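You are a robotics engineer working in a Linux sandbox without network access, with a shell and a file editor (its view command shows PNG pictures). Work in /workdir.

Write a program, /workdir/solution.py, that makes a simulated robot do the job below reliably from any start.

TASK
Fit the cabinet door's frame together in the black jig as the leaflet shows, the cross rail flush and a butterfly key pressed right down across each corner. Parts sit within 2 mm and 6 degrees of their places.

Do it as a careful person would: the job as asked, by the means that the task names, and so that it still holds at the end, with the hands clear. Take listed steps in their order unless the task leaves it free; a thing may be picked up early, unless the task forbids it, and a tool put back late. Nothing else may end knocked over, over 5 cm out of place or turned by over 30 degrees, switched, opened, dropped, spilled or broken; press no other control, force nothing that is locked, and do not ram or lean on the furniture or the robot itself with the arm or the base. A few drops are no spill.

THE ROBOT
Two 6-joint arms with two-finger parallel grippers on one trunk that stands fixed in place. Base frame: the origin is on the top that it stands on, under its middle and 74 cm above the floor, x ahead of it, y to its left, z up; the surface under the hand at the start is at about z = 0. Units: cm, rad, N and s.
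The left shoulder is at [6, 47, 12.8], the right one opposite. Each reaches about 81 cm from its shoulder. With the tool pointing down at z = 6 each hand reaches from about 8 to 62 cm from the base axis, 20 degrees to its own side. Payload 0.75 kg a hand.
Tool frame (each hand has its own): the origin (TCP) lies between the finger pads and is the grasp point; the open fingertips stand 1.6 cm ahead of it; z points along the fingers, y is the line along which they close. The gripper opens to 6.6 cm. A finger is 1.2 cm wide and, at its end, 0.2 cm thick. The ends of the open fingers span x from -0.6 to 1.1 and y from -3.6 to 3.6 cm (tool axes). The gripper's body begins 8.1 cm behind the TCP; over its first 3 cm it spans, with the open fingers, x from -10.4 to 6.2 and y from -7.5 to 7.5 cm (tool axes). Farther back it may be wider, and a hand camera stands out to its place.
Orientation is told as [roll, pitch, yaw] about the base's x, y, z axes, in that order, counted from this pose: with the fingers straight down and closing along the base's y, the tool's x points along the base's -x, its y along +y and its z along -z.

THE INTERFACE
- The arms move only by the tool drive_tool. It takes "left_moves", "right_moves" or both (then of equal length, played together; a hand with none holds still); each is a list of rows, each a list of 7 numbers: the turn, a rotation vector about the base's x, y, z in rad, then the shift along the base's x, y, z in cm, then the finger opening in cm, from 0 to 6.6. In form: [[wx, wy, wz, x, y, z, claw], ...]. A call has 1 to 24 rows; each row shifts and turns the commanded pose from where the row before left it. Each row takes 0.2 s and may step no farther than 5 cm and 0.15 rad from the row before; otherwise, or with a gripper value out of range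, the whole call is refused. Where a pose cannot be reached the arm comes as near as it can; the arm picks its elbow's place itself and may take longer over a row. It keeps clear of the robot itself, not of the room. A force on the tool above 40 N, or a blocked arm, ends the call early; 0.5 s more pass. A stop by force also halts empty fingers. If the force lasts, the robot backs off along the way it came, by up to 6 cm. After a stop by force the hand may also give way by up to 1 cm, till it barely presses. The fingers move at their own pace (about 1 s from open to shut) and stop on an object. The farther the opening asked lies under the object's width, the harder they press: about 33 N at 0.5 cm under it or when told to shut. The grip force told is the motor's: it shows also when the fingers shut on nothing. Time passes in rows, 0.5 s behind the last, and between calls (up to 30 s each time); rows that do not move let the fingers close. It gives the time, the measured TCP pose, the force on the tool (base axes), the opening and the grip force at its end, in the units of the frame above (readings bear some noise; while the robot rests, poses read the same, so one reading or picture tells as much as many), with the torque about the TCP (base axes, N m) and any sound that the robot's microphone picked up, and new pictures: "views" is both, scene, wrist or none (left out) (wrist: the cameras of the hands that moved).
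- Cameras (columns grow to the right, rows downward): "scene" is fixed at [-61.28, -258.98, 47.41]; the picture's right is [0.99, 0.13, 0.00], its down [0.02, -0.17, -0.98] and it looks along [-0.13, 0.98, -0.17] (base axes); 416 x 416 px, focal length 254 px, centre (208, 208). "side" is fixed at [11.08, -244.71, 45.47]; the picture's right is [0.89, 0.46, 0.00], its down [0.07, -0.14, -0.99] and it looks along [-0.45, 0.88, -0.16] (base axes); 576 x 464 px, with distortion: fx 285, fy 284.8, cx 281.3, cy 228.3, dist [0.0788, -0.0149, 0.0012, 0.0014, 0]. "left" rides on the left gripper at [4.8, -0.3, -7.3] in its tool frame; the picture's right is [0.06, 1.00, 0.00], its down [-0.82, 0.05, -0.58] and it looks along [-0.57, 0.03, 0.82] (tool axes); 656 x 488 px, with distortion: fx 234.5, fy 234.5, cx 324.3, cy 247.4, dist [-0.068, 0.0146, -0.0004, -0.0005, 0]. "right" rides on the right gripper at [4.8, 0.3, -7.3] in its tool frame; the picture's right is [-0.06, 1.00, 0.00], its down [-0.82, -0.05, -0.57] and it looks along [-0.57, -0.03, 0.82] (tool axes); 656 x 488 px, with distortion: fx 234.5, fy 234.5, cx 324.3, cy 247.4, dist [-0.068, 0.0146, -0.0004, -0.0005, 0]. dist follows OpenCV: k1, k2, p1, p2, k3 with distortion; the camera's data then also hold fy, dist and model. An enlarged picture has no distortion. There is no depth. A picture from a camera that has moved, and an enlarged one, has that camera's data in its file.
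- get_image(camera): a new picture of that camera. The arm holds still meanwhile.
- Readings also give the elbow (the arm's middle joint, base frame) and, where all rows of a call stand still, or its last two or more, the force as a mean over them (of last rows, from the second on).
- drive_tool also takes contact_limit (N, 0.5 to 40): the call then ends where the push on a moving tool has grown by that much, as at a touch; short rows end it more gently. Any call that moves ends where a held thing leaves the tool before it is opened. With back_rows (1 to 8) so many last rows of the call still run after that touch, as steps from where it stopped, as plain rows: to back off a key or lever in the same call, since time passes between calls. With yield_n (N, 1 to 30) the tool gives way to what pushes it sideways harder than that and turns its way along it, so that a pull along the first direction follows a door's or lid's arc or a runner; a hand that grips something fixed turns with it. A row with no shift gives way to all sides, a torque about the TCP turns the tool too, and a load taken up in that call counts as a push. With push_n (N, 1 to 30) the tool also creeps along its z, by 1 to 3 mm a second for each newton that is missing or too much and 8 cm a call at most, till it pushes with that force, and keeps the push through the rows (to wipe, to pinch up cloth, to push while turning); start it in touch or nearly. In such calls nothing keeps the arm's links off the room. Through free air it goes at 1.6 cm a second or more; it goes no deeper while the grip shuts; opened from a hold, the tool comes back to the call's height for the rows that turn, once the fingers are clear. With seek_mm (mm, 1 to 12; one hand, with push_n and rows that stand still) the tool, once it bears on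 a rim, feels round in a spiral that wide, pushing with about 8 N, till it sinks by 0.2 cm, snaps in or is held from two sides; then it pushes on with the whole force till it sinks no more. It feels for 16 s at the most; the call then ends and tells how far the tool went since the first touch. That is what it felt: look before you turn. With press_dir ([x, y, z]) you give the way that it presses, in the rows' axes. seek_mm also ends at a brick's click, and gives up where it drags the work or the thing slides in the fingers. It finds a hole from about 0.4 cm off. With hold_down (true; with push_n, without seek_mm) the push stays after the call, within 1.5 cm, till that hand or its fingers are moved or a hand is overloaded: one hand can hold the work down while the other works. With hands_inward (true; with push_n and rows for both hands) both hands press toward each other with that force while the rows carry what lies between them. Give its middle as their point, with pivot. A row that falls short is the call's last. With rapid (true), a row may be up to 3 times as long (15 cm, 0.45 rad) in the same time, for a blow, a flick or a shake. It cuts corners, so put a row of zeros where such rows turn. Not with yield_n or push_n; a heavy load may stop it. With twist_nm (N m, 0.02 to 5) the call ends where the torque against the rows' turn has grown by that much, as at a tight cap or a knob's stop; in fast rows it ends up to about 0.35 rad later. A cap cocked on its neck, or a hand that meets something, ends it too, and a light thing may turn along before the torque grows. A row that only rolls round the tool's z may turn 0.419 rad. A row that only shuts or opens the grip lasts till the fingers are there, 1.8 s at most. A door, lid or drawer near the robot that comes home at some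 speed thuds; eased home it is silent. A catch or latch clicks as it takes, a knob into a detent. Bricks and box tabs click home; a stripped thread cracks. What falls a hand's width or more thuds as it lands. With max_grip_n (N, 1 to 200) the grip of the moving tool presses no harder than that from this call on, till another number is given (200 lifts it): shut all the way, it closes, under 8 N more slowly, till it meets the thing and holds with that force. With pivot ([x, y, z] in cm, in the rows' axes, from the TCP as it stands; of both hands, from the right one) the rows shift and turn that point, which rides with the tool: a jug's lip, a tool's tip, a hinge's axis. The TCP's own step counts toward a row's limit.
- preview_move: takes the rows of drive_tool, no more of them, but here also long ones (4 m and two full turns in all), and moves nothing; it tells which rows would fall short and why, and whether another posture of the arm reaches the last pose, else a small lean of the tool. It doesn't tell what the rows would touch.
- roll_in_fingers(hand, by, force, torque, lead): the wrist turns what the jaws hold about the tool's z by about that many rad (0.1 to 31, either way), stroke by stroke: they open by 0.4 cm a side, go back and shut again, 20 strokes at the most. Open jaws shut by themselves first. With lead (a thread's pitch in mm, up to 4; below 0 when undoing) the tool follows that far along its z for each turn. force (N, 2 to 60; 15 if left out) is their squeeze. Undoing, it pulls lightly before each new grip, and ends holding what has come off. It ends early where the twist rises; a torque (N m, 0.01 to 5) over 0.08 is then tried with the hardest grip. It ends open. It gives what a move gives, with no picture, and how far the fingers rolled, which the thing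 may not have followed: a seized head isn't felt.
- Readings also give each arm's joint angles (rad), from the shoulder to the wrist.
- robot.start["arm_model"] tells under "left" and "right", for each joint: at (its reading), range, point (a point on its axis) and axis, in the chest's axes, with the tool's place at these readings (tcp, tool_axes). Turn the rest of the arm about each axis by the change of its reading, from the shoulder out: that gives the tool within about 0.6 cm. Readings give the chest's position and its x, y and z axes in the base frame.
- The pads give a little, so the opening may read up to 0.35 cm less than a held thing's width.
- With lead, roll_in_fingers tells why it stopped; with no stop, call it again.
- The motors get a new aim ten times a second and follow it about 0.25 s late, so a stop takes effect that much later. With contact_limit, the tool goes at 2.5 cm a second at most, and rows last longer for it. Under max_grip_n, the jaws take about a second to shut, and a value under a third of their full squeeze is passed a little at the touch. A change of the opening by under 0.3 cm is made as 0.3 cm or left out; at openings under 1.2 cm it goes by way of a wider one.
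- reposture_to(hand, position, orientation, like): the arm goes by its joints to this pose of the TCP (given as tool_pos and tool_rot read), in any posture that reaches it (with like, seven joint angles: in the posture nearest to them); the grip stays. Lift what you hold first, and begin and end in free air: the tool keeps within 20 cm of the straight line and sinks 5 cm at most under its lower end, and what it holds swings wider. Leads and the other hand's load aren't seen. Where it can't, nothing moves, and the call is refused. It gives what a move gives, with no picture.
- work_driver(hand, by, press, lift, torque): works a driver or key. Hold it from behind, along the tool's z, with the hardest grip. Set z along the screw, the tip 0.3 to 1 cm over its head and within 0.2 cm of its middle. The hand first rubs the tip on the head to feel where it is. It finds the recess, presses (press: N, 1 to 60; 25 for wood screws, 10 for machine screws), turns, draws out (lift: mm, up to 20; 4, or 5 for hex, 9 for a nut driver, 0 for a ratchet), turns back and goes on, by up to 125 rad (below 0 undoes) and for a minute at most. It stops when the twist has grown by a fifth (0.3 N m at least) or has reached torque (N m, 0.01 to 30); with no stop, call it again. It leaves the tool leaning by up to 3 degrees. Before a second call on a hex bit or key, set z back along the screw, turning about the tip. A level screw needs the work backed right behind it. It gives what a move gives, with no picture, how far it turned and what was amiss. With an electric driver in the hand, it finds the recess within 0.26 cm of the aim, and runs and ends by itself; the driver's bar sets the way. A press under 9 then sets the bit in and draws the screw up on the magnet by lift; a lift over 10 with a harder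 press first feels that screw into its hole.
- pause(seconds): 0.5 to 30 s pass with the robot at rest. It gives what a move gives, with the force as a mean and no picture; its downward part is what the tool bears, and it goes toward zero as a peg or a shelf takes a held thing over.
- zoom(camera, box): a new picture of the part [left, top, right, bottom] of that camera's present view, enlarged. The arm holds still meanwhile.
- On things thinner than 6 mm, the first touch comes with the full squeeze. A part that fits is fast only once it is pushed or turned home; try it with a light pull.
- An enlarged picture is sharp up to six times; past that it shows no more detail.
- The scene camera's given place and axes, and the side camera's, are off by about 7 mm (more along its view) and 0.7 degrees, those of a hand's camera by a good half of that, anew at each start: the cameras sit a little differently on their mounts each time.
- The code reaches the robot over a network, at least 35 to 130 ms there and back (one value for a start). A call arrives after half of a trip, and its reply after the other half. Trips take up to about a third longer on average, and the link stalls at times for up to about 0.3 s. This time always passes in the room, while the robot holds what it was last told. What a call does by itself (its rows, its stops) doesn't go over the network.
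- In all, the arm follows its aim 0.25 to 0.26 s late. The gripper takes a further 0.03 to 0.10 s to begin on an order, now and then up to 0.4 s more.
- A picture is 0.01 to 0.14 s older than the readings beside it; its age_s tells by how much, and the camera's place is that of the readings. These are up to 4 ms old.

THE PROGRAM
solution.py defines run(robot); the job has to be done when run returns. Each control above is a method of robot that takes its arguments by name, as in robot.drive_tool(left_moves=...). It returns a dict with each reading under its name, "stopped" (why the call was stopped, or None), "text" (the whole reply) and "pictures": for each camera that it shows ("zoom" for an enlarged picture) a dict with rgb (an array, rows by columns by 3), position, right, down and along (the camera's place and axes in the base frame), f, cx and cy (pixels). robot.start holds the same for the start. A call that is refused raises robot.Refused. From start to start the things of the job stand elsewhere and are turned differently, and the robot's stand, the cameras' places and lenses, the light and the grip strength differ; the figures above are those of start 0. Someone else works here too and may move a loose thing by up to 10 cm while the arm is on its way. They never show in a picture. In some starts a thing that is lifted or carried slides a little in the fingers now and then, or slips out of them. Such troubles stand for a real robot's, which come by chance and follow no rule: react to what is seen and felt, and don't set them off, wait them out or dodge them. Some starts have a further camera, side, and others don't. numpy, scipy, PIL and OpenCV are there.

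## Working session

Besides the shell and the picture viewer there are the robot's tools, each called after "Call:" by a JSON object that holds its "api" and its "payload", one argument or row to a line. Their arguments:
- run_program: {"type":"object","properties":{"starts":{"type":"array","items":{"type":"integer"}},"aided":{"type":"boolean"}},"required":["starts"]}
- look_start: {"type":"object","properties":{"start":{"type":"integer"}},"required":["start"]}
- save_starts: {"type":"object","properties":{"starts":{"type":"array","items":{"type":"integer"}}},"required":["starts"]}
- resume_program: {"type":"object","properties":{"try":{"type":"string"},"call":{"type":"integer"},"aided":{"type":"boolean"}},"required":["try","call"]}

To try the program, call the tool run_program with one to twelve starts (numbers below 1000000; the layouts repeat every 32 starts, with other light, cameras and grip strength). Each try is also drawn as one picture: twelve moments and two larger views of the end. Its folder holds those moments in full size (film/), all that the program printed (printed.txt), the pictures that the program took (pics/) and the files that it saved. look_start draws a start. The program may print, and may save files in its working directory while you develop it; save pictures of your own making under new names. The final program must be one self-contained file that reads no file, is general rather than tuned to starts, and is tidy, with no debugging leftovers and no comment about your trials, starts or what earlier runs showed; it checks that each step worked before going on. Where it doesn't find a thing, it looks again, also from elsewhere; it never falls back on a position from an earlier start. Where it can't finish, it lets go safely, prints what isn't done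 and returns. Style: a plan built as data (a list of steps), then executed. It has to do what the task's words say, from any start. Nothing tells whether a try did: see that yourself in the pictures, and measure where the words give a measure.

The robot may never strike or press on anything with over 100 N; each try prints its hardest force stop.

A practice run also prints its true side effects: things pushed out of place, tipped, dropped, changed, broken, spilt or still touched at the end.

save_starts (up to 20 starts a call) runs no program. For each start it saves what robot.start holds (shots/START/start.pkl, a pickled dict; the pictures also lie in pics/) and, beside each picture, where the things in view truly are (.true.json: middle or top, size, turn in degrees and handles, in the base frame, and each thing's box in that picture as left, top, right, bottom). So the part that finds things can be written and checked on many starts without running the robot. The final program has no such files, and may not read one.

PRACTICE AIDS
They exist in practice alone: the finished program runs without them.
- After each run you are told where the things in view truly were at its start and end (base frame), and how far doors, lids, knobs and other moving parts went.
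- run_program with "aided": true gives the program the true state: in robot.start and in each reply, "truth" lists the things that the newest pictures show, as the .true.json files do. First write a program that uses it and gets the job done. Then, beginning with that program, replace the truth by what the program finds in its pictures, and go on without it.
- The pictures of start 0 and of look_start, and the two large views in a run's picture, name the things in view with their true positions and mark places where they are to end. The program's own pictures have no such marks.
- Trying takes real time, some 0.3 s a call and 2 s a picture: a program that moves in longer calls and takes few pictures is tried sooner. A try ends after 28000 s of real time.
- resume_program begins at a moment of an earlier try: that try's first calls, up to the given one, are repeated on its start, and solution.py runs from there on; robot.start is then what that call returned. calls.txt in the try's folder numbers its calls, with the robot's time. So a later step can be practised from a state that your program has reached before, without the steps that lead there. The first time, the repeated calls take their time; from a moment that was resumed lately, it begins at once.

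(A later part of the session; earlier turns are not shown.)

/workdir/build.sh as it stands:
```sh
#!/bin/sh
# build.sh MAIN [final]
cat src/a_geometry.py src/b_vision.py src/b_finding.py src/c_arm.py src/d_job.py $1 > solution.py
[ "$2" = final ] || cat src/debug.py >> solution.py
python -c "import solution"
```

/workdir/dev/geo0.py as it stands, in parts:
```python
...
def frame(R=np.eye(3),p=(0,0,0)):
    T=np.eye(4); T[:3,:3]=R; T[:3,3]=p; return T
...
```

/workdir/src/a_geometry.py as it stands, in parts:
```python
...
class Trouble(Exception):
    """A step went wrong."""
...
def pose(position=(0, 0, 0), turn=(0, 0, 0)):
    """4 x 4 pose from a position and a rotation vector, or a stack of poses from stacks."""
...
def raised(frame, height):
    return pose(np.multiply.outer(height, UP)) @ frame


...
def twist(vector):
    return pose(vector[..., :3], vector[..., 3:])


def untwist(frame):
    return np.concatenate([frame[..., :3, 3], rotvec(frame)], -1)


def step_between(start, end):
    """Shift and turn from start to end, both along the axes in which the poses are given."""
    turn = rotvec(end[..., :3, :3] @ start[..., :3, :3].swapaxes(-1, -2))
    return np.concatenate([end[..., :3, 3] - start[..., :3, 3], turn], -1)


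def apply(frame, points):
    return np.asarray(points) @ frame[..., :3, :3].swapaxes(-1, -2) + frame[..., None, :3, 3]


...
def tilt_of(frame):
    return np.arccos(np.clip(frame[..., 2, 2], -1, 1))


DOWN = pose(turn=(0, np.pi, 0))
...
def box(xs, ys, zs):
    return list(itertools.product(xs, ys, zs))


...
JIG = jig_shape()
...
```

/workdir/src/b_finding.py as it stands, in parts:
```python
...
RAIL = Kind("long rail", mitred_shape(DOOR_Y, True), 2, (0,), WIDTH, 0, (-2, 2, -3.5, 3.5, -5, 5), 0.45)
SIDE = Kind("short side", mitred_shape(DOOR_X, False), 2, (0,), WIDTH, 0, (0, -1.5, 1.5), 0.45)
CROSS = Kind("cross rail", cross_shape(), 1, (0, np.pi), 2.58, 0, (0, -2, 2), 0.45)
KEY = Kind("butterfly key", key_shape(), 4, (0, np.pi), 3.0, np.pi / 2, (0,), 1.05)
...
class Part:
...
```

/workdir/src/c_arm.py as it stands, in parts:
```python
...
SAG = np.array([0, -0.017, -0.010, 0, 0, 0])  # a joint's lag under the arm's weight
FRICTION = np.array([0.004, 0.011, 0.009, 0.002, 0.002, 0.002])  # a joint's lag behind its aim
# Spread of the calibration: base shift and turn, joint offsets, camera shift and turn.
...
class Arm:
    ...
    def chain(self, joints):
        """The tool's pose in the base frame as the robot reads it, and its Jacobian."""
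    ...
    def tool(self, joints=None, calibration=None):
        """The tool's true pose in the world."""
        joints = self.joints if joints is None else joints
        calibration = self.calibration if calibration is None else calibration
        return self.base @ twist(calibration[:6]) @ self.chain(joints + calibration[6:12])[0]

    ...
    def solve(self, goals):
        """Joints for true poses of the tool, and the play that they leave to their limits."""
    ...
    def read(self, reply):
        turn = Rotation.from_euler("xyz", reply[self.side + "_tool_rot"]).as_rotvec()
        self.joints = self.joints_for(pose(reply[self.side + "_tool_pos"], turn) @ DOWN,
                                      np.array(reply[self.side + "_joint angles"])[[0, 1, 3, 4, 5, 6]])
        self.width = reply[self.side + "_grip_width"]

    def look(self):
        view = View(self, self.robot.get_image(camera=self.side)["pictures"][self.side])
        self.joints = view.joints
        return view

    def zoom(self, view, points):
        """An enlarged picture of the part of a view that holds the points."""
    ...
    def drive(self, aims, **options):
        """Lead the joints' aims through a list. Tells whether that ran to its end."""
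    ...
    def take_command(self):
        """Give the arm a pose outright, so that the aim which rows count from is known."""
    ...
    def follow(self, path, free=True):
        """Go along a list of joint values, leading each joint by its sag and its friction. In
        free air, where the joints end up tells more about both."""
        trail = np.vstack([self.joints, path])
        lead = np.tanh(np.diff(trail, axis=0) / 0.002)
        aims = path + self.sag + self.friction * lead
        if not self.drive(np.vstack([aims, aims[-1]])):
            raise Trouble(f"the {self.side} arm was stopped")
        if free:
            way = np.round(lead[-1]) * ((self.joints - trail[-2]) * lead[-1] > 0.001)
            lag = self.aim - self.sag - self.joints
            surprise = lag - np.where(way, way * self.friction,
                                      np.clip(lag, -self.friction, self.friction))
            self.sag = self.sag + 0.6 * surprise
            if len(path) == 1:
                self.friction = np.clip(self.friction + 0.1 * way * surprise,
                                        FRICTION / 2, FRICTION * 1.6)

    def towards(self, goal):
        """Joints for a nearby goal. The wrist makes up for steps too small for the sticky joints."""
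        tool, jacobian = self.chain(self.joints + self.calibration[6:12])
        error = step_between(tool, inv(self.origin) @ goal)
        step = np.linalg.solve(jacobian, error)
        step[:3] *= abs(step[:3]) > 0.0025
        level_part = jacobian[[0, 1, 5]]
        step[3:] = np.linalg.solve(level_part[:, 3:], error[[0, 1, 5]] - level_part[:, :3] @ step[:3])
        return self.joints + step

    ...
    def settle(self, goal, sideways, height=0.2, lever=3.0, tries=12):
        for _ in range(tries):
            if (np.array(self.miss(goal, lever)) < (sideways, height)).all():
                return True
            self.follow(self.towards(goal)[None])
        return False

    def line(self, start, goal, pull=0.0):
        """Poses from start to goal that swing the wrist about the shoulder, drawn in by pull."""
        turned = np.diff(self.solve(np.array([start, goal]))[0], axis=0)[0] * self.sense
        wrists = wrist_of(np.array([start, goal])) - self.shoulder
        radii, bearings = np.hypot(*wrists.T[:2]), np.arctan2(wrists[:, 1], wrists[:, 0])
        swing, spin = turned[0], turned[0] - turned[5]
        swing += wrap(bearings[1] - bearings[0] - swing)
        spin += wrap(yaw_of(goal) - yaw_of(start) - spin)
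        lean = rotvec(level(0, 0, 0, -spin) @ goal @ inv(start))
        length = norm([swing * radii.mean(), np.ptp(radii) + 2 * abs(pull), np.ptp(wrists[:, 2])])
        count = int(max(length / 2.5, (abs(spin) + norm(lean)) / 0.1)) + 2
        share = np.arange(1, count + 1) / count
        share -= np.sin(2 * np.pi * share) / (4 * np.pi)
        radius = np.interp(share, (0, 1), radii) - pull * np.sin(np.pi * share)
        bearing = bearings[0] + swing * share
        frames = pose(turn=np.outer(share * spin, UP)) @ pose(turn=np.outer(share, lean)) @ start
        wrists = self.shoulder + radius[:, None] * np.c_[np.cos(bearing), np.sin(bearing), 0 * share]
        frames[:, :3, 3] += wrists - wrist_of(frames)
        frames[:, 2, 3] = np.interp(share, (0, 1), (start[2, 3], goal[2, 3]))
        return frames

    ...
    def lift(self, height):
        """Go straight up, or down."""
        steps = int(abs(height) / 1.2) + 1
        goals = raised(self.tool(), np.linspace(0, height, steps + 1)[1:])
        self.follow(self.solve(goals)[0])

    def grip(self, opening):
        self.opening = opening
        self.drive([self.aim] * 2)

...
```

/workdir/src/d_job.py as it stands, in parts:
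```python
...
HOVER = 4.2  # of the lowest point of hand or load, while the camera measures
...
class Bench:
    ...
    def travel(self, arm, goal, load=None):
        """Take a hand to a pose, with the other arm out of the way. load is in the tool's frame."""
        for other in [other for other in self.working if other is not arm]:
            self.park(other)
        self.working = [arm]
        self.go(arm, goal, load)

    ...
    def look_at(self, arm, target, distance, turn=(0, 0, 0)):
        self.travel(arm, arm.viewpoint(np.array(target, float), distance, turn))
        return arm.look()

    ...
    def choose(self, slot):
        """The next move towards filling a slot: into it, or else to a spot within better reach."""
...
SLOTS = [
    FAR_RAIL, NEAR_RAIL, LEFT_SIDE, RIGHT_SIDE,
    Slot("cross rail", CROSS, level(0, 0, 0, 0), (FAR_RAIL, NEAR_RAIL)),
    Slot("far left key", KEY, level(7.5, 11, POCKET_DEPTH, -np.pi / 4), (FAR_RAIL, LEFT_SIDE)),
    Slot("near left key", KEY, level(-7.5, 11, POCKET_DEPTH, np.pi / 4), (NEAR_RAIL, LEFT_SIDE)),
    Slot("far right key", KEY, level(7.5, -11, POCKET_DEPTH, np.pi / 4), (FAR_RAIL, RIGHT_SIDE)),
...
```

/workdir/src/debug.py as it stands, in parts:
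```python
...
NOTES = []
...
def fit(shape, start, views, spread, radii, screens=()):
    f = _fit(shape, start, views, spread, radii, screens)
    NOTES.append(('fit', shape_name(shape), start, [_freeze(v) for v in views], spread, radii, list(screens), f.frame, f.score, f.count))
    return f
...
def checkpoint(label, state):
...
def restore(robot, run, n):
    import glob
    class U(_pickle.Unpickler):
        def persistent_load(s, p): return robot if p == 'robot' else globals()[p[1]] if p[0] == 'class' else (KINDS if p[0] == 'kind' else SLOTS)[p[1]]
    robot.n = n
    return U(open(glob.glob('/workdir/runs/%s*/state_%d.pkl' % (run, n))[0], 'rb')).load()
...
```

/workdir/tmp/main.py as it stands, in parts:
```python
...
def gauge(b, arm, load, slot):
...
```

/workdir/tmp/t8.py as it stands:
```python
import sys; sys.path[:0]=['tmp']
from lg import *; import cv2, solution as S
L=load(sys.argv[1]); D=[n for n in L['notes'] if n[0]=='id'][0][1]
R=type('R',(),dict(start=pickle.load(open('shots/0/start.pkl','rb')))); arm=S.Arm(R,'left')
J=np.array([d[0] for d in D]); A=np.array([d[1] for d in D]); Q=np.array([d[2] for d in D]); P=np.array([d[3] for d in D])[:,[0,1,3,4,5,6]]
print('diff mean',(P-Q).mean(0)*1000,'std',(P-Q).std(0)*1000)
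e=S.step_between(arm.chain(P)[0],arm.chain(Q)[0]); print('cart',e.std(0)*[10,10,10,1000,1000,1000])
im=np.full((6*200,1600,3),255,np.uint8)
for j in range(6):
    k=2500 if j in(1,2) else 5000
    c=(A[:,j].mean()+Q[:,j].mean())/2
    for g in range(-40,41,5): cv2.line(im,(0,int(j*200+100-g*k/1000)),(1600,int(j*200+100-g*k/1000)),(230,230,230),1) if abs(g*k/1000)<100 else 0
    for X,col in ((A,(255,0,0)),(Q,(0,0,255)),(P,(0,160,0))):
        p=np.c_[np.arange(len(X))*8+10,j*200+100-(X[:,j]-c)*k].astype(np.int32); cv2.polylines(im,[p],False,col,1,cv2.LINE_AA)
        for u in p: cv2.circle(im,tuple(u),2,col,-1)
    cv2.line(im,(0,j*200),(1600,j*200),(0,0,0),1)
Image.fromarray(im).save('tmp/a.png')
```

View /workdir/tmp/a.png

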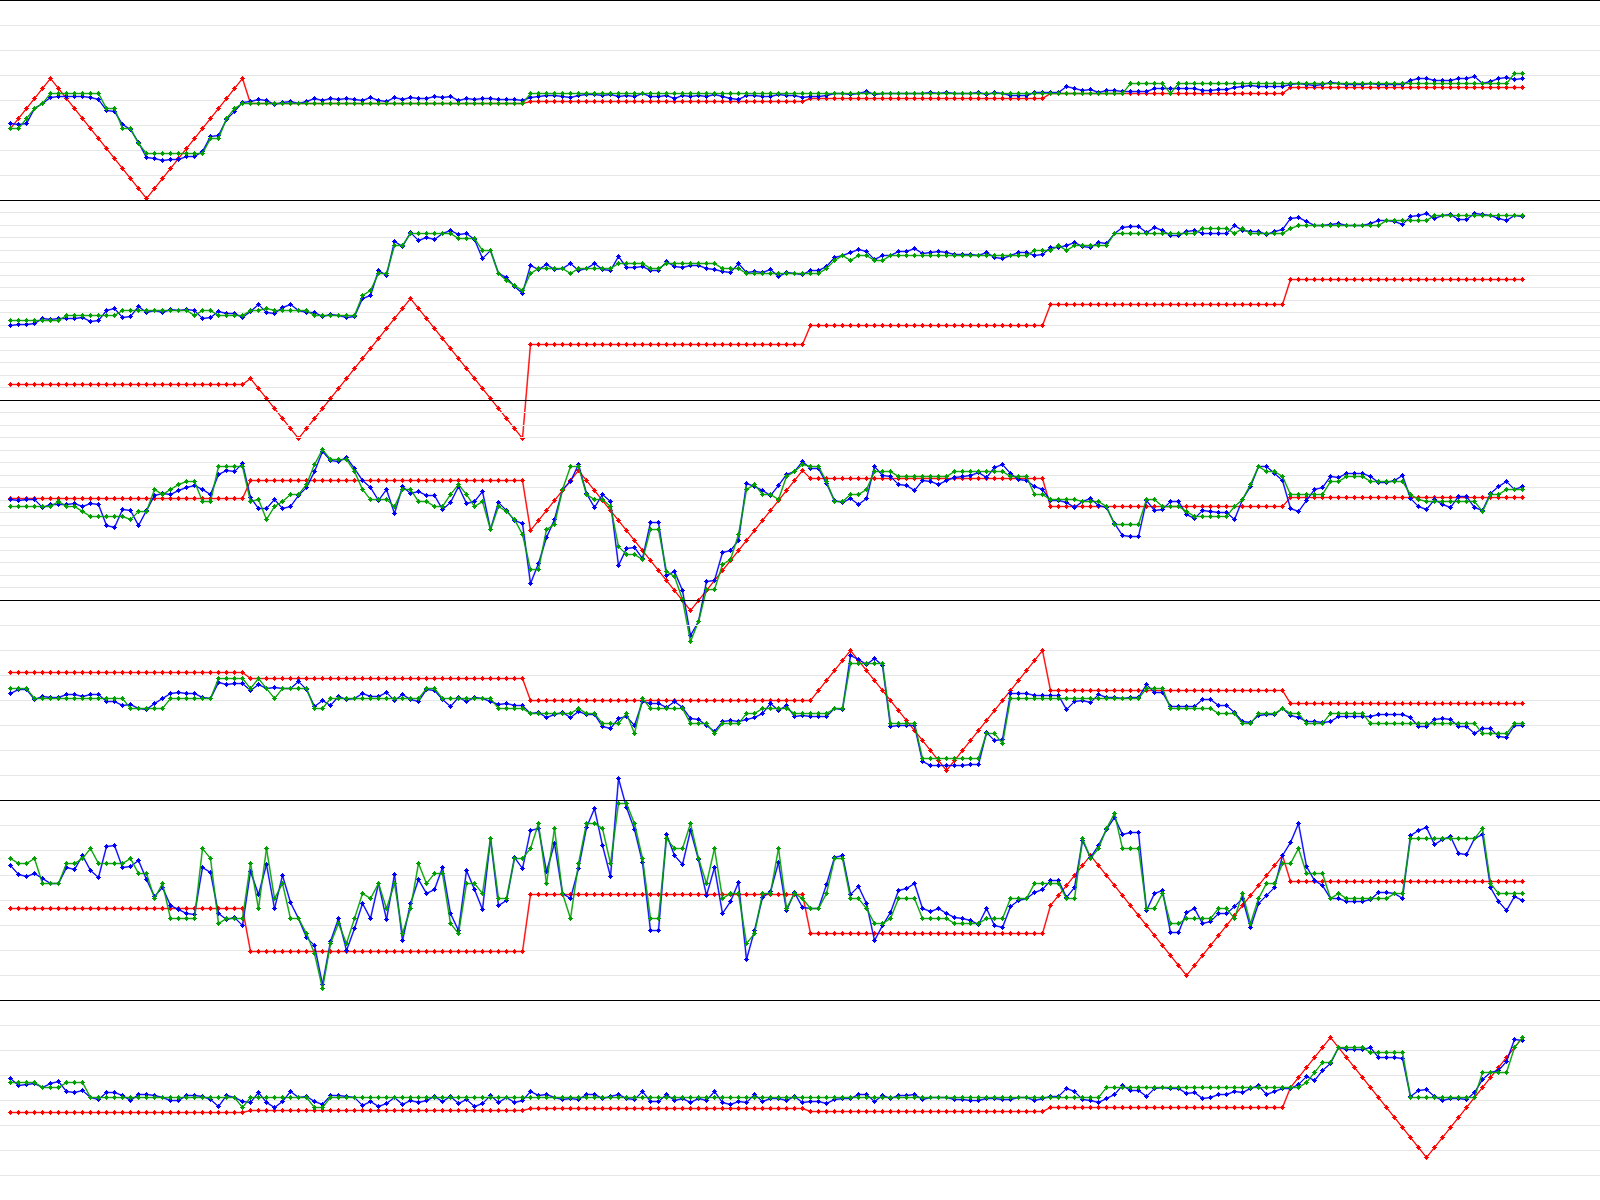

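```bash
cd /workdir; cat tmp/main0.py - > tmp/main.py <<'E'
def run(robot):
    b, arm, load, move, jig = restore(robot, '017', 81)
    slot = jig @ move.goal
    def show(tag):
        p = untwist(inv(slot) @ arm.tool() @ load.frame)
        r = robot.log[-1][2]
        print(tag, (p[:3] * 10).round(1), (p[3:] * 1000).round(0), r.get(arm.side + '_contact_force'), r['time'])
    def goal(x, y, z): return slot @ pose((x, y, z)) @ inv(load.frame)
    for rep, (x, y, seek) in enumerate([(0, 0, 0), (0, .2, 0), (0, -.2, 0), (0, .25, 4), (0, -.25, 4), (.3, 0, 4)]):
        arm.settle(goal(x, y, 1.7), .06, .3, 10); show('above')
        opt = dict(seek_mm=seek) if seek else {}
        r = robot.drive_tool(**{arm.side + '_moves': [[0, 0, 0, 0, 0, 0, 0]] * (4 if seek else 12)}, push_n=8, press_dir=[0, 0, -1], **opt); arm.read(r); show('pushed %d' % seek)
        print('   ', [l for l in r['text'].split('\n') if not l.startswith(('left', 'right', 'chest', 'time'))])
        arm.aim = arm.joints; arm.drive([arm.aim] * 2); show('rest')
        arm.lift(3); show('lifted'); arm.take_command()
        jig = gauge(b, arm, load, None)
E
./build.sh tmp/main.py
```

```text
(no output)
```

Call:
{"api": "resume_program", "payload": {
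  "try": "017_start0",
  "call": 81
}}

```text
start 0: the program ran to its end; ended at 235 s after 64 calls; force stops 0; side effects: door rail is still touched; picture: runs/020_start0/film.png
truly, at the start (base frame, cm): long maple rail middle [34.6, 17.5, 0.9], turned 175.0 degrees; long maple rail middle [37.6, 25.2, 0.9], turned 1.0 degrees; short maple side middle [28.0, -26.0, 0.9], turned -5.0 degrees; short maple side middle [39.4, -33.7, 0.9], turned 172.0 degrees; walnut cross rail middle [28.7, 37.5, 0.9], turned 178.0 degrees; walnut butterfly key middle [25.3, -38.2, 1.0], turned 110.0 degrees; walnut butterfly key middle [22.2, -44.6, 1.0], turned 51.0 degrees; walnut butterfly key middle [35.6, -47.4, 1.0], turned 120.0 degrees; walnut butterfly key middle [43.2, -39.6, 1.0], turned 5.0 degrees; cabinet door leaflet middle [62.0, -3.3, 13.3], turned -89.0 degrees
truly, at the end (base frame, cm): long maple rail middle [34.6, 17.5, 0.9], turned 175.0 degrees; long maple rail middle [43.6, -4.9, 6.6], turned 90.0 degrees; short maple side middle [28.0, -26.0, 0.9], turned -5.0 degrees; short maple side middle [39.4, -33.7, 0.9], turned 172.0 degrees; walnut cross rail middle [28.7, 37.5, 0.9], turned 178.0 degrees; walnut butterfly key middle [25.3, -38.2, 1.0], turned 110.0 degrees; walnut butterfly key middle [22.2, -44.6, 1.0], turned 51.0 degrees; walnut butterfly key middle [35.6, -47.4, 1.0], turned 120.0 degrees; walnut butterfly key middle [43.2, -39.6, 1.0], turned 5.0 degrees; cabinet door leaflet middle [62.0, -3.3, 13.3], turned -89.0 degrees; maple guide bar middle [29.5, -87.0, 0.9], turned 0.0 degrees
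est [-1.   0.4  1.9] [-18.  19.  -4.] [3.5, -3.4, 9.6] 152.5
lifted [-2.7 -0.6 36.3] [-31.  32. -10.] [1.9, -0.2, -5.2] 153.9
held 0.89 178 [ 0.029 -0.007 -0.031 -0.002 -0.021  0.002]
jig 0.92 66 [-0.072  0.114 -0.137  0.    -0.     0.003]
above [ 0.5 -1.6 17.5] [ 5. -1. -0.] [-0.5, 0.4, -1.9] 162.4
pushed 0 [-4.1 -4.3 11.3] [-15.  31.  -0.] [7.4, -7.4, 9.9] 165.4
    []
rest [-4.1 -4.3 11.3] [-15.  31.  -0.] [7.0, -6.5, 8.1] 166.3
lifted [-4.8 -5.2 40.4] [-16.  30.  -3.] [1.4, -0.9, -6.4] 167.7
held 0.89 180 [ 0.048 -0.011 -0.081 -0.005 -0.035  0.003]
jig 0.99 80 [-0.075  0.088 -0.128 -0.002 -0.002  0.003]
above [ 0.2  1.9 15.8] [-5. -3.  2.] [-1.7, 2.4, -1.2] 175.3
pushed 4 [-1.4 -0.5  1.6] [-29.  60.  19.] [5.9, -2.4, 13.0] 194.1
    ['the left tool went since the first touch: [0.0, 0.19, -0.17]']
rest [-1.4 -0.5  1.6] [-31.  60.  20.] [5.4, -2.5, 12.6] 195.1
lifted [-0.7  1.  21.5] [-22.  45.  22.] [1.3, 0.1, -5.8] 196.4
held 0.88 181 [ 0.125  0.075 -0.001  0.022 -0.052 -0.024]
jig 0.75 67 [ 0.03   0.145 -0.099 -0.002  0.004 -0.004]
above [ 0.1 -2.5 17.8] [ 0.  0. -4.] [2.0, -1.6, -1.3] 205.0
  [132] STOPPED stopped in row 4 (left hand): it sank and bears again, or is held from two sides; the commanded pose is now the measured one
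pushed 4 [-0.5 -0.3  4.8] [-31.  40.   3.] [-2.3, 0.8, 0.5] 220.7
    ['the left tool went since the first touch: [-0.51, 0.22, -0.7]', 'stopped in row 4 (left hand): it sank and bears again, or is held from two sides; the commanded pose is now the measured one']
rest [-0.6 -0.3  5. ] [-33.  41.   3.] [-2.3, 0.6, 0.2] 221.6
lifted [-3.9 -3.2 45.4] [-49.  60.   3.] [1.7, -1.0, -6.7] 223.0
held 0.83 180 [ 0.019 -0.039  0.054 -0.026 -0.009  0.007]
jig 0.92 116 [-0.045  0.218 -0.254  0.004 -0.     0.007]
above [ 2.4 -0.2 18.3] [ 1.  5. -1.] [4.4, -4.9, -0.5] 227.7
  [141] STOPPED stopped in row 4 (left hand): it sank and bears again, or is held from two sides; the commanded pose is now the measured one
pushed 4 [-1.1 -0.6  5.3] [-18.  30.   7.] [-3.6, 2.6, 0.0] 231.5
    ['the left tool went since the first touch: [-0.1, -0.18, -0.52]', 'stopped in row 4 (left hand): it sank and bears again, or is held from two sides; the commanded pose is now the measured one']
rest [-1.1 -0.6  5.3] [-18.  30.   7.] [-3.2, 2.7, -0.1] 232.4
lifted [-4.2 -4.6 46.1] [-34.  44.  11.] [1.3, -0.8, -6.1] 233.8
held 0.85 180 [-0.004  0.002  0.028  0.002  0.008  0.   ]
jig 0.95 124 [-0.075  0.09  -0.119 -0.002 -0.002  0.004]
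calls 145 real 62 s, cpu 1 s
```

```bash
cd /workdir; head -26 runs/020_start0/printed.txt
```

```text
above [-0.2  0.3 16. ] [-2. -3. -2.] [-6.6, 6.8, -4.1] 139.6
pushed 0 [-4.4 -2.  10.4] [-15.  23.  10.] [5.9, -5.6, 8.4] 142.5
    []
rest [-4.5 -2.  10.4] [-15.  25.   9.] [4.0, -5.4, 7.1] 143.5
lifted [-3.7 -4.4 41.3] [-32.  21.  -0.] [1.8, -0.7, -5.6] 144.8
held 0.89 179 [ 0.03  -0.011 -0.044  0.001 -0.021  0.005]
jig 0.94 69 [-0.09   0.085 -0.117 -0.001 -0.001  0.003]
above [ 0.1  1.4 16.6] [-5. -0.  1.] [10.1, -10.3, 0.3] 148.6
pushed 0 [-0.8  0.3  1.9] [-17.  17.  -4.] [3.4, -2.9, 7.6] 151.6
    []
rest [-1.   0.4  1.9] [-18.  19.  -4.] [3.5, -3.4, 9.6] 152.5
lifted [-2.7 -0.6 36.3] [-31.  32. -10.] [1.9, -0.2, -5.2] 153.9
held 0.89 178 [ 0.029 -0.007 -0.031 -0.002 -0.021  0.002]
jig 0.92 66 [-0.072  0.114 -0.137  0.    -0.     0.003]
above [ 0.5 -1.6 17.5] [ 5. -1. -0.] [-0.5, 0.4, -1.9] 162.4
pushed 0 [-4.1 -4.3 11.3] [-15.  31.  -0.] [7.4, -7.4, 9.9] 165.4
    []
rest [-4.1 -4.3 11.3] [-15.  31.  -0.] [7.0, -6.5, 8.1] 166.3
lifted [-4.8 -5.2 40.4] [-16.  30.  -3.] [1.4, -0.9, -6.4] 167.7
held 0.89 180 [ 0.048 -0.011 -0.081 -0.005 -0.035  0.003]
jig 0.99 80 [-0.075  0.088 -0.128 -0.002 -0.002  0.003]
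above [ 0.2  1.9 15.8] [-5. -3.  2.] [-1.7, 2.4, -1.2] 175.3
pushed 4 [-1.4 -0.5  1.6] [-29.  60.  19.] [5.9, -2.4, 13.0] 194.1
    ['the left tool went since the first touch: [0.0, 0.19, -0.17]']
rest [-1.4 -0.5  1.6] [-31.  60.  20.] [5.4, -2.5, 12.6] 195.1
lifted [-0.7  1.  21.5] [-22.  45.  22.] [1.3, 0.1, -5.8] 196.4
```

```bash
cd /workdir; cat tmp/main0.py - > tmp/main.py <<'E'
def goj(arm, a):
    goal = arm.chain(a)[0]
    angles = Rotation.from_matrix((goal @ DOWN)[:3, :3]).as_euler("xyz")
    arm.read(arm.robot.reposture_to(hand=arm.side, position=goal[:3, 3].tolist(), orientation=angles.tolist(), like=np.insert(a, 2, 0).tolist())); arm.aim = a
def run(robot):
    b, arm, load, move, jig = restore(robot, '017', 81)
    D = []; a0 = arm.joints + arm.sag + (0, -.03, 0, 0, 0, 0)
    for j, (amp, st) in enumerate([(.012, .002), (.028, .004), (.028, .004), (.012, .002), (.012, .002), (.012, .002)]):
        goj(arm, a0); n = int(round(amp / st))
        for k in [*range(1, n + 1), *range(n - 1, -n - 1, -1), *range(-n + 1, n + 1)]:
            a = a0.copy(); a[j] += k * st * (-1 if j == 1 else 1); goj(arm, a); D.append((j, a, arm.joints, robot.log[-1][2]['left_joint angles']))
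    NOTES.append(('id', D))
    print([l for l in robot.log[-1][2]['text'].split('\n') if not l.startswith(('left', 'right', 'chest'))], robot.log[-2][2]['time'])
E
./build.sh tmp/main.py
```

```text
(no output)
```

Call:
{"api": "resume_program", "payload": {
  "try": "017_start0",
  "call": 81
}}

```text
start 0: the program ran to its end; ended at 286 s after 196 calls; force stops 0; side effects: door rail is still touched; picture: runs/021_start0/film.png
truly, at the start (base frame, cm): long maple rail middle [34.6, 17.5, 0.9], turned 175.0 degrees; long maple rail middle [37.6, 25.2, 0.9], turned 1.0 degrees; short maple side middle [28.0, -26.0, 0.9], turned -5.0 degrees; short maple side middle [39.4, -33.7, 0.9], turned 172.0 degrees; walnut cross rail middle [28.7, 37.5, 0.9], turned 178.0 degrees; walnut butterfly key middle [25.3, -38.2, 1.0], turned 110.0 degrees; walnut butterfly key middle [22.2, -44.6, 1.0], turned 51.0 degrees; walnut butterfly key middle [35.6, -47.4, 1.0], turned 120.0 degrees; walnut butterfly key middle [43.2, -39.6, 1.0], turned 5.0 degrees; cabinet door leaflet middle [62.0, -3.3, 13.3], turned -89.0 degrees
truly, at the end (base frame, cm): long maple rail middle [34.6, 17.5, 0.9], turned 175.0 degrees; long maple rail middle [43.7, -4.9, 7.9], turned 90.0 degrees; short maple side middle [28.0, -26.0, 0.9], turned -5.0 degrees; short maple side middle [39.4, -33.7, 0.9], turned 172.0 degrees; walnut cross rail middle [28.7, 37.5, 0.9], turned 178.0 degrees; walnut butterfly key middle [25.3, -38.2, 1.0], turned 110.0 degrees; walnut butterfly key middle [22.2, -44.6, 1.0], turned 51.0 degrees; walnut butterfly key middle [35.6, -47.4, 1.0], turned 120.0 degrees; walnut butterfly key middle [43.2, -39.6, 1.0], turned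 5.0 degrees; cabinet door leaflet middle [62.0, -3.3, 13.3], turned -89.0 degrees; maple guide bar middle [29.5, -87.0, 0.9], turned 0.0 degrees
['time: 285.8'] 285.0
calls 277 real 78 s, cpu 1 s
```

```bash
cd /workdir; python tmp/t8.py 021
```

```text
diff mean [-0.358  0.008 -0.041 -0.019  0.187 -0.172] std [0.715 1.472 2.67  0.947 1.952 0.92 ]
cart [0.388 0.308 0.424 1.015 1.132 1.029]
```

View /workdir/tmp/a.png

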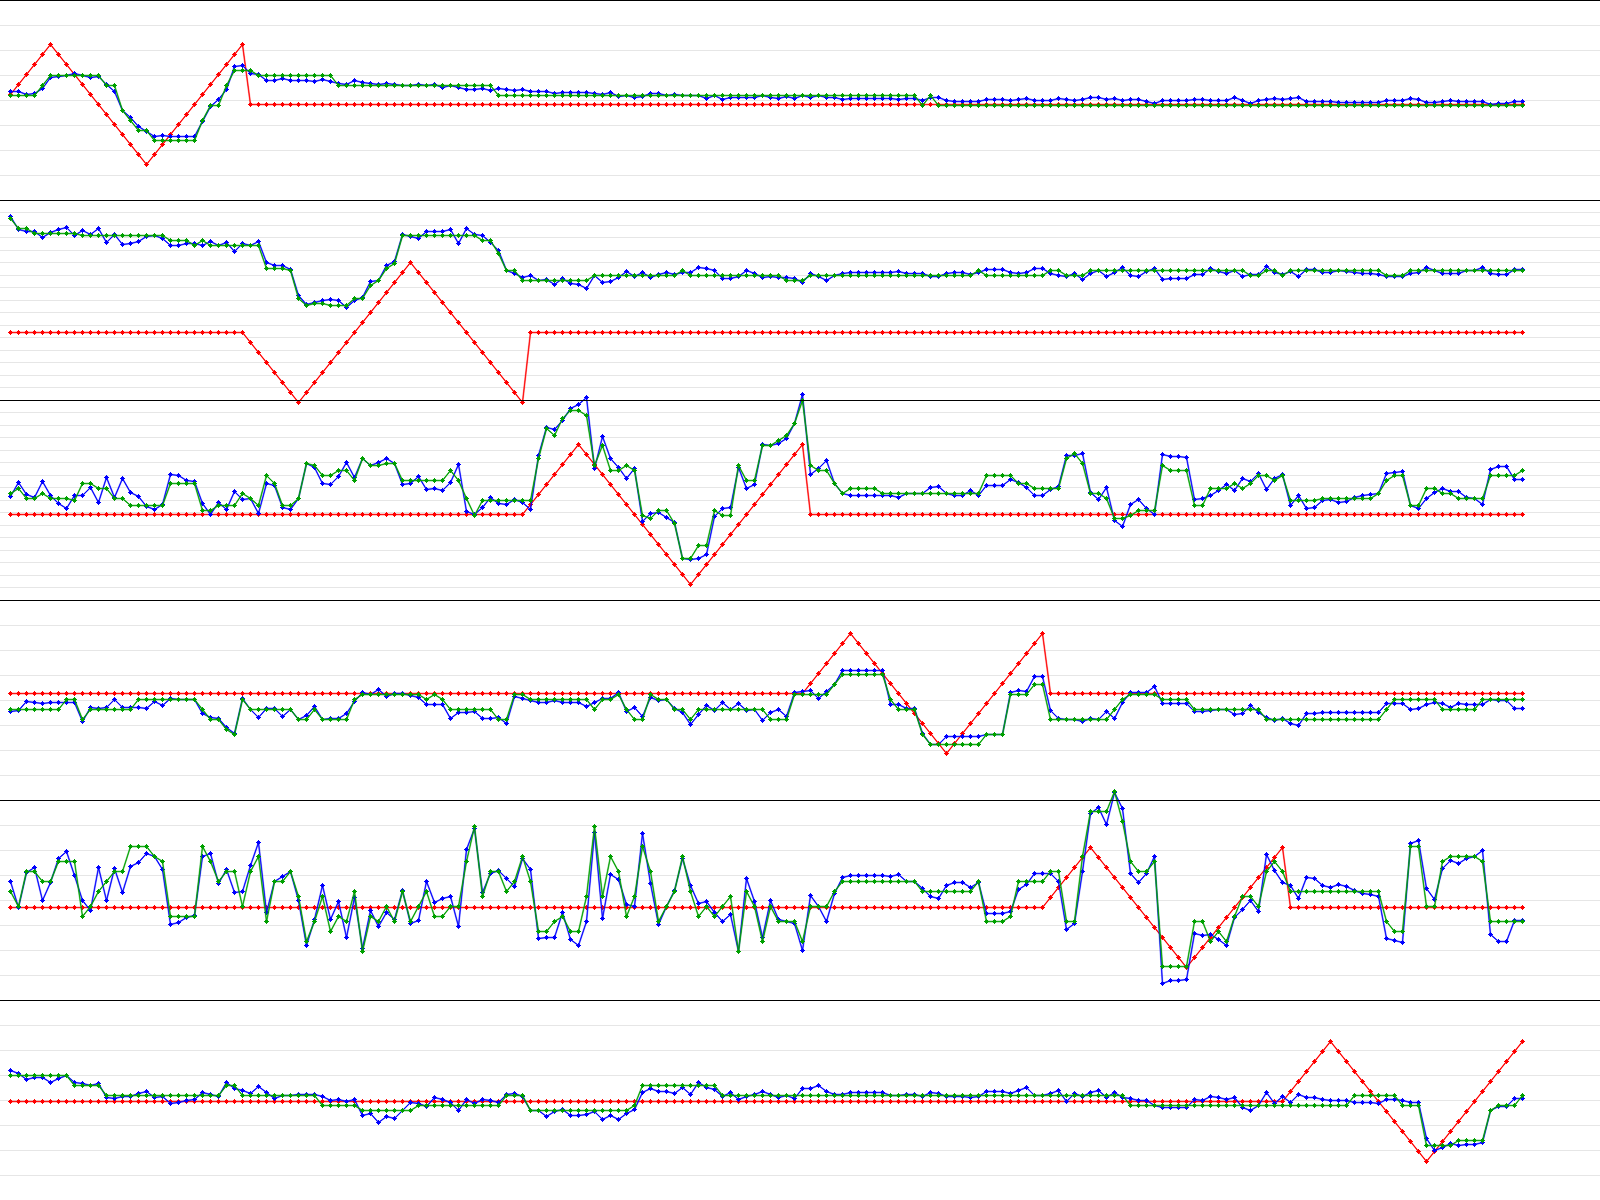

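```bash
cd /workdir; python - <<'E'
p='src/c_arm.py'; s=open(p).read()
s=s.replace("            self.sag = self.sag + 0.6 * surprise\n","            self.sag = self.sag + SAG_GAIN * surprise\n")
s=s.replace("FRICTION = np.array(","SAG_GAIN = np.array([0.6, 0.9, 0.4, 0.4, 0.3, 0.4])\nFRICTION = np.array(")
open(p,'w').write(s)
E
cat > tmp/main0.py <<'E'
VERBOSE = False
def take(b, move):
    arm, part, kind = move.arm, move.part, move.part.kind
    arm.opening = kind.span + 1.4
    b.travel(arm, raised(part.frame, HOVER - part.frame[2, 3] - kind.grip_height) @ move.grasp)
    view = arm.look()
    seen = fit(kind.shape, part.frame, [view], (1, 1, .3, .02, .02, .1), (1.2, .8, .5, .3, .2, .1))
    print('pre', kind.name, round(seen.score, 2), seen.count, step_between(part.frame, seen.frame))
    if seen.score < .7: raise Trouble('not there')
    part.frame = seen.frame
    goal = part.frame @ move.grasp
    arm.settle(raised(goal, kind.shape.height + .7 - kind.grip_height), .15, .3)
    arm.settle(raised(goal, .5), .15, .25)
    arm.settle(goal, .15, .12)
    e = step_between(arm.tool(), goal)
    held = inv(arm.tool()) @ part.frame
    arm.grip(0)
    b.loose.remove(part)
    arm.lift(HOVER - part.frame[2, 3])
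    print('  at grasp', e[:3], 'width', arm.width)
    return Part(kind, held)

def gauge(b, arm, load, slot):
    view = arm.look(); shape = load.kind.shape
    seen = fit(shape, view.tool @ load.frame, [view], (.5, .5, .4, .08, .08, .08), (.8, .5, .3, .2, .1))
    views = [view]
    if load.kind is KEY:
        views.append(arm.zoom(view, np.vstack([apply(seen.frame, shape.points), apply(slot.frame, box((-2.5, 2.5), (-2.5, 2.5), [.9]))])))
        seen = fit(shape, seen.frame, views[1:], (.5, .5, .4, .08, .08, .08), (.2, .1, .05))
    new = inv(view.tool) @ seen.frame
    print('  held', round(seen.score, 2), seen.count, untwist(inv(load.frame) @ new))
    load.frame = new
    own = Part(load.kind, seen.frame).blocks
    jig = fit(JIG, np.eye(4), [view], (.3, .3, .3, .01, .01, .01), (.8, .5, .3, .2, .1), own + [p for q in b.fitted.values() for p in q.blocks])
    print('  jig', round(jig.score, 2), jig.count, untwist(jig.frame))
    if not slot.sits_in: return jig.frame
    shifts = []
    for s in slot.sits_in:
        screens = own + [p for t, q in b.fitted.items() if t is not s for p in q.blocks] + JIG.blocks
        f = fit(s.kind.shape, jig.frame @ s.frame, views, (.2, .2, .1, .005, .005, .01), (.4, .25, .15, .08), screens)
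        t = untwist(inv(slot.frame) @ f.frame @ inv(s.frame) @ slot.frame); shifts.append(t)
        print('  ', s.name, round(f.score, 2), f.count, t)
    return slot.frame @ twist(np.mean(shifts, axis=0)) @ inv(slot.frame)

def seat(arm, load, target, rim):
    def where(): return untwist(inv(target) @ arm.tool() @ load.frame)
    def goal(xy, z): return target @ pose((*xy, z)) @ inv(load.frame)
    while where()[2] > rim + .8:
        arm.follow(arm.towards(goal((0, 0), rim + .3 + .35 * (where()[2] - rim - .3)))[None])
    arm.settle(goal((0, 0), rim + .4), .06, .3, 8)
    bias, depth, blocked, trace = np.zeros(2), .25, 0, []
    for step in range(40):
        at = where(); trace.append('%.1f,%.1f,%.1f' % tuple(at[:3] * 10))
        if at[2] < .4 and blocked > 1: break
        want = min(.025 * max(blocked - 3, 0), .2) * np.array([np.cos(1.3 * blocked), np.sin(1.3 * blocked)])
        bias = np.clip(bias + .5 * (want - at[:2]), -.5, .5) if blocked and at[2] > .4 else bias * .5
        arm.follow(arm.towards(goal(want + bias, at[2] - depth))[None], free=False)
        if at[2] - where()[2] > .1: depth, blocked = .25, 0
        else: depth, blocked = min(depth + .1, .5), blocked + 1
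    print('  seat', len(trace), ' '.join(trace[-14:]))
    return where()[2] < .4

def install(b, slot):
    while True:
        move = b.choose(slot); arm = move.arm
        print(slot.name, arm.side, round(move.cost, 1), 'lean %.2f' % tilt_of(move.grasp @ DOWN))
        load = take(b, move)
        final = move.goal[2, 3] > -.5
        b.travel(arm, raised(move.goal, HOVER - move.goal[2, 3]) @ inv(load.frame), load)
        if final: break
        seat(arm, load, move.goal, 0)
        b.loose.append(Part(load.kind, arm.tool() @ load.frame))
        arm.grip(load.kind.span + 1); arm.lift(5)
    world = gauge(b, arm, load, slot)
    checkpoint(slot.name, (b, arm, load, move, world))
    finish(b, arm, load, move, world, slot)

def finish(b, arm, load, move, world, slot):
    rim = {RAIL: 1.1, SIDE: 1.8, CROSS: 1.8, KEY: .9}[load.kind]
    ok = seat(arm, load, world @ move.goal, rim)
    if not ok: raise Trouble('not seated')
    arm.grip(load.kind.span + .6)
    arm.lift(5)
    b.fitted[slot] = Part(load.kind, move.goal)
E
cat tmp/main0.py - > tmp/main.py <<'E'
def run(robot):
    b = restore(robot, '017', 67)
    for slot in SLOTS: install(b, slot)
    b.look_at(b.arms[1], (0, 0, 0), 22)
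E
./build.sh tmp/main.py
```

```text
(no output)
```

Call:
{"api": "resume_program", "payload": {
  "try": "017_start0",
  "call": 67
}}

```text
start 0: the program ran to its end; ended at 175 s after 59 calls; force stops 0; side effects: door rail is still touched; picture: runs/022_start0/film.png
truly, at the start (base frame, cm): long maple rail middle [34.6, 17.5, 0.9], turned 175.0 degrees; long maple rail middle [37.6, 25.2, 0.9], turned 1.0 degrees; short maple side middle [28.0, -26.0, 0.9], turned -5.0 degrees; short maple side middle [39.4, -33.7, 0.9], turned 172.0 degrees; walnut cross rail middle [28.7, 37.5, 0.9], turned 178.0 degrees; walnut butterfly key middle [25.3, -38.2, 1.0], turned 110.0 degrees; walnut butterfly key middle [22.2, -44.6, 1.0], turned 51.0 degrees; walnut butterfly key middle [35.6, -47.4, 1.0], turned 120.0 degrees; walnut butterfly key middle [43.2, -39.6, 1.0], turned 5.0 degrees; cabinet door leaflet middle [62.0, -3.3, 13.3], turned -89.0 degrees
truly, at the end (base frame, cm): long maple rail middle [34.6, 17.5, 0.9], turned 175.0 degrees; long maple rail middle [43.4, -5.0, 3.7], turned 90.0 degrees; short maple side middle [28.0, -26.0, 0.9], turned -5.0 degrees; short maple side middle [39.4, -33.7, 0.9], turned 172.0 degrees; walnut cross rail middle [28.7, 37.5, 0.9], turned 178.0 degrees; walnut butterfly key middle [25.3, -38.2, 1.0], turned 110.0 degrees; walnut butterfly key middle [22.2, -44.6, 1.0], turned 51.0 degrees; walnut butterfly key middle [35.6, -47.4, 1.0], turned 120.0 degrees; walnut butterfly key middle [43.2, -39.6, 1.0], turned 5.0 degrees; cabinet door leaflet middle [62.0, -3.3, 13.3], turned -89.0 degrees; maple guide bar middle [29.5, -87.0, 0.9], turned 0.0 degrees
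far rail left 2.0 lean 0.30
pre long rail 0.95 241 [ 0.133  0.051 -0.214 -0.001 -0.005 -0.   ]
  at grasp [-0.086  0.089 -0.055] width 3.93
  held 0.9 177 [-0.061 -0.021 -0.007 -0.003  0.003  0.005]
  jig 0.97 70 [-0.078  0.052 -0.046 -0.002 -0.001  0.003]
== checkpoint far rail call 80
  seat 40 -0.1,0.6,4.7 -0.5,-0.5,10.1 -1.1,0.6,9.6 0.1,0.5,5.7 -0.1,0.4,7.5 -0.2,0.4,7.6 -0.3,0.3,7.6 -0.5,0.5,9.0 -0.8,-0.9,10.7 0.1,0.6,7.0 -0.5,-1.1,12.3 0.5,-0.4,10.2 0.2,-0.9,13.4 0.1,-0.5,14.5
Traceback (most recent call last):
  File "solution.py", line 1110, in run
    try: _run(rec)
         ~~~~^^^^^
  File "solution.py", line 1071, in run
    for slot in SLOTS: install(b, slot)
                       ~~~~~~~^^^^^^^^^
  File "solution.py", line 1060, in install
    finish(b, arm, load, move, world, slot)
    ~~~~~~^^^^^^^^^^^^^^^^^^^^^^^^^^^^^^^^^
  File "solution.py", line 1065, in finish
    if not ok: raise Trouble('not seated')
               ^^^^^^^^^^^^^^^^^^^^^^^^^^^
<run_path>.Trouble: not seated
calls 126 real 28 s, cpu 1 s
```

```bash
cd /workdir; head -c -2400 runs/022_start0/printed.txt
```

```text
(no output)
```

```bash
cd /workdir; python - <<'E'
p='src/c_arm.py'; s=open(p).read()
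i=s.index("    def towards(self, goal):"); j=s.index("    def line(self")
s=s[:i]+'''    def creep(self, goal, sink, gain=0.6):
        """A small step: the aim sinks, and the wrist alone, whose joints hardly stick, makes up a
        share of what is amiss sideways."""
        tool, jacobian = self.chain(self.joints + self.calibration[6:12])
        error = step_between(tool, inv(self.origin) @ goal)
        step = np.linalg.solve(jacobian, (0, 0, -sink, 0, 0, 0))
        step[3:] += gain * np.linalg.solve(jacobian[[0, 1, 5], 3:], error[[0, 1, 5]])
        if not self.drive([self.aim + step] * 2):
            raise Trouble(f"the {self.side} arm was stopped")

    def miss(self, goal, lever=3.0):
        """How far the tool is beside a goal, a point lever away from it included, and how far above."""
        error = step_between(goal, self.tool())
        return np.hypot(norm(error[:2]), lever * error[5]), error[2]

    def close_in(self, goal):
        """Come down most of the way to a goal below, which sets the sticky joints going."""
        for share in (0.65, 0.5):
            self.follow(self.solve(raised(goal, share * self.miss(goal)[1]))[0][None])

    def lower(self, goal, sideways, lever=3.0, tries=14):
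        """Creep down to a goal, and on until it is met sideways."""
        for _ in range(tries):
            beside, above = self.miss(goal, lever)
            if beside < sideways and above < 0.1:
                return True
            self.creep(goal, np.clip(0.7 * above, 0, 0.5))
        return False

'''+s[j:]
open(p,'w').write(s)
p='tmp/main0.py'; s=open(p).read()
s=s.replace('''    arm.settle(raised(goal, kind.shape.height + .7 - kind.grip_height), .15, .3)
    arm.settle(raised(goal, .5), .15, .25)
    arm.settle(goal, .15, .12)
''','''    over = raised(goal, kind.shape.height + .4 - kind.grip_height)
    arm.close_in(over); arm.lower(over, .2); arm.lower(goal, .2)
''')
i=s.index("def seat("); j=s.index("def install(")
s=s[:i]+'''def seat(arm, load, target, rim, off=(0, 0), steps=40):
    def where(): return untwist(inv(target) @ arm.tool() @ load.frame)
    def goal(xy, z): return target @ pose((*xy, z)) @ inv(load.frame)
    over = goal(off, rim + .3)
    arm.close_in(over); arm.lower(over, .07)
    pushed, blocked, trace = 0, 0, []
    for step in range(steps):
        at = where(); trace.append('%.1f,%.1f,%.1f' % tuple(at[:3] * 10))
        if at[2] < .4 and pushed > .4: break
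        blocked += pushed > .4
        want = off + min(.02 * max(blocked - 3, 0), .2) * np.array([np.cos(1.0 * blocked), np.sin(1.0 * blocked)])
        sink = .25 if pushed < .5 else -.15
        arm.creep(goal(want, at[2]), sink, .5 if at[2] > .4 else .2)
        pushed = max(0, pushed + sink - (at[2] - where()[2])) * (where()[2] < rim + .3)
    print('  seat', len(trace), ' '.join(trace[-14:]), (at[3:] * 1000).round())
    return where()[2] < .4

'''+s[j:]
open(p,'w').write(s)
E
cat tmp/main0.py - > tmp/main.py <<'E'
def run(robot):
    b = restore(robot, '017', 67)
    for slot in SLOTS: install(b, slot)
    b.look_at(b.arms[1], (0, 0, 0), 22)
E
./build.sh tmp/main.py
```

```text
(no output)
```

Call:
{"api": "resume_program", "payload": {
  "try": "017_start0",
  "call": 67
}}

```text
start 0: the program ran to its end; ended at 278 s after 129 calls; force stops 0; side effects: door rail is still touched; picture: runs/023_start0/film.png
truly, at the start (base frame, cm): long maple rail middle [34.6, 17.5, 0.9], turned 175.0 degrees; long maple rail middle [37.6, 25.2, 0.9], turned 1.0 degrees; short maple side middle [28.0, -26.0, 0.9], turned -5.0 degrees; short maple side middle [39.4, -33.7, 0.9], turned 172.0 degrees; walnut cross rail middle [28.7, 37.5, 0.9], turned 178.0 degrees; walnut butterfly key middle [25.3, -38.2, 1.0], turned 110.0 degrees; walnut butterfly key middle [22.2, -44.6, 1.0], turned 51.0 degrees; walnut butterfly key middle [35.6, -47.4, 1.0], turned 120.0 degrees; walnut butterfly key middle [43.2, -39.6, 1.0], turned 5.0 degrees; cabinet door leaflet middle [62.0, -3.3, 13.3], turned -89.0 degrees
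truly, at the end (base frame, cm): long maple rail middle [28.5, -5.0, 2.4], turned -90.0 degrees; long maple rail middle [43.5, -5.1, 2.4], turned 90.0 degrees; short maple side middle [28.0, -26.0, 0.9], turned -5.0 degrees; short maple side middle [36.2, 6.0, 2.9], turned -180.0 degrees; walnut cross rail middle [28.7, 37.5, 0.9], turned 178.0 degrees; walnut butterfly key middle [25.3, -38.2, 1.0], turned 110.0 degrees; walnut butterfly key middle [22.2, -44.6, 1.0], turned 51.0 degrees; walnut butterfly key middle [35.6, -47.4, 1.0], turned 120.0 degrees; walnut butterfly key middle [43.2, -39.6, 1.0], turned 5.0 degrees; worn sanding sleeve middle [38.0, 61.0, 12.4], turned -90.0 degrees; cabinet door leaflet middle [62.0, -3.3, 13.3], turned -89.0 degrees; new sanding sleeve middle [31.0, 43.5, 3.8], turned -90.0 degrees; blue scrap tray middle [34.0, 83.5, 1.8], turned -90.0 degrees
far rail left 2.0 lean 0.30
pre long rail 0.95 241 [ 0.134  0.042 -0.194 -0.    -0.006 -0.   ]
  at grasp [ 0.047  0.043 -0.045] width 3.93
  held 0.91 177 [-0.075  0.041  0.13   0.     0.005  0.003]
  jig 0.96 68 [-0.073  0.061 -0.064 -0.002 -0.001  0.003]
== checkpoint far rail call 84
  seat 10 -0.1,0.6,15.0 0.3,-0.7,14.6 -0.0,-1.1,14.7 -0.5,-1.1,14.2 -0.7,-1.1,12.6 -0.6,0.3,7.6 -0.3,0.7,5.3 -0.6,0.0,4.4 -0.5,0.1,3.5 -0.4,0.2,3.0 [-7.  5.  1.]
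near rail left 0.6 lean 0.15
pre long rail 0.94 254 [-0.02   0.099 -0.233 -0.002 -0.003 -0.003]
  at grasp [ 0.051 -0.056 -0.062] width 3.93
  held 0.77 220 [ 0.015  0.03   0.011 -0.001 -0.003  0.003]
  jig 1.0 71 [-0.005 -0.059  0.036 -0.004  0.003 -0.001]
== checkpoint near rail call 116
  seat 8 0.2,-0.7,13.5 0.1,-0.6,12.0 1.1,-0.1,11.0 -0.5,-0.0,6.3 -0.0,0.3,5.6 0.6,0.7,3.9 -0.0,0.4,1.4 0.1,0.3,1.1 [ 4. -4.  2.]
left side right 1.9 lean 0.30
pre short side 0.89 228 [ 0.203  0.085 -0.138 -0.003 -0.    -0.001]
  at grasp [ 0.028 -0.003  0.013] width 3.89
  held 0.73 168 [ 0.142  0.033 -0.031  0.005  0.     0.004]
  jig 0.94 82 [ 0.08   0.042 -0.024 -0.002 -0.003 -0.001]
== checkpoint left side call 151
  seat 40 -0.3,0.6,5.9 -0.3,0.8,5.8 -0.5,0.6,5.9 -0.4,0.7,6.0 -0.4,0.6,6.0 -0.3,0.7,5.8 -0.3,0.7,5.7 -0.3,0.7,5.7 -0.3,0.8,5.7 -0.3,0.6,5.7 -0.3,0.6,5.7 -0.2,0.6,5.7 -0.3,0.6,5.8 -0.2,0.6,5.6 [-10. -36.  -0.]
Traceback (most recent call last):
  File "solution.py", line 1115, in run
    try: _run(rec)
         ~~~~^^^^^
  File "solution.py", line 1076, in run
    for slot in SLOTS: install(b, slot)
                       ~~~~~~~^^^^^^^^^
  File "solution.py", line 1065, in install
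    finish(b, arm, load, move, world, slot)
    ~~~~~~^^^^^^^^^^^^^^^^^^^^^^^^^^^^^^^^^
  File "solution.py", line 1070, in finish
    if not ok: raise Trouble('not seated')
               ^^^^^^^^^^^^^^^^^^^^^^^^^^^
<run_path>.Trouble: not seated
calls 196 real 91 s, cpu 2 s
```

```bash
cd /workdir; head -c -2400 runs/023_start0/printed.txt
```

```text
(no output)
```

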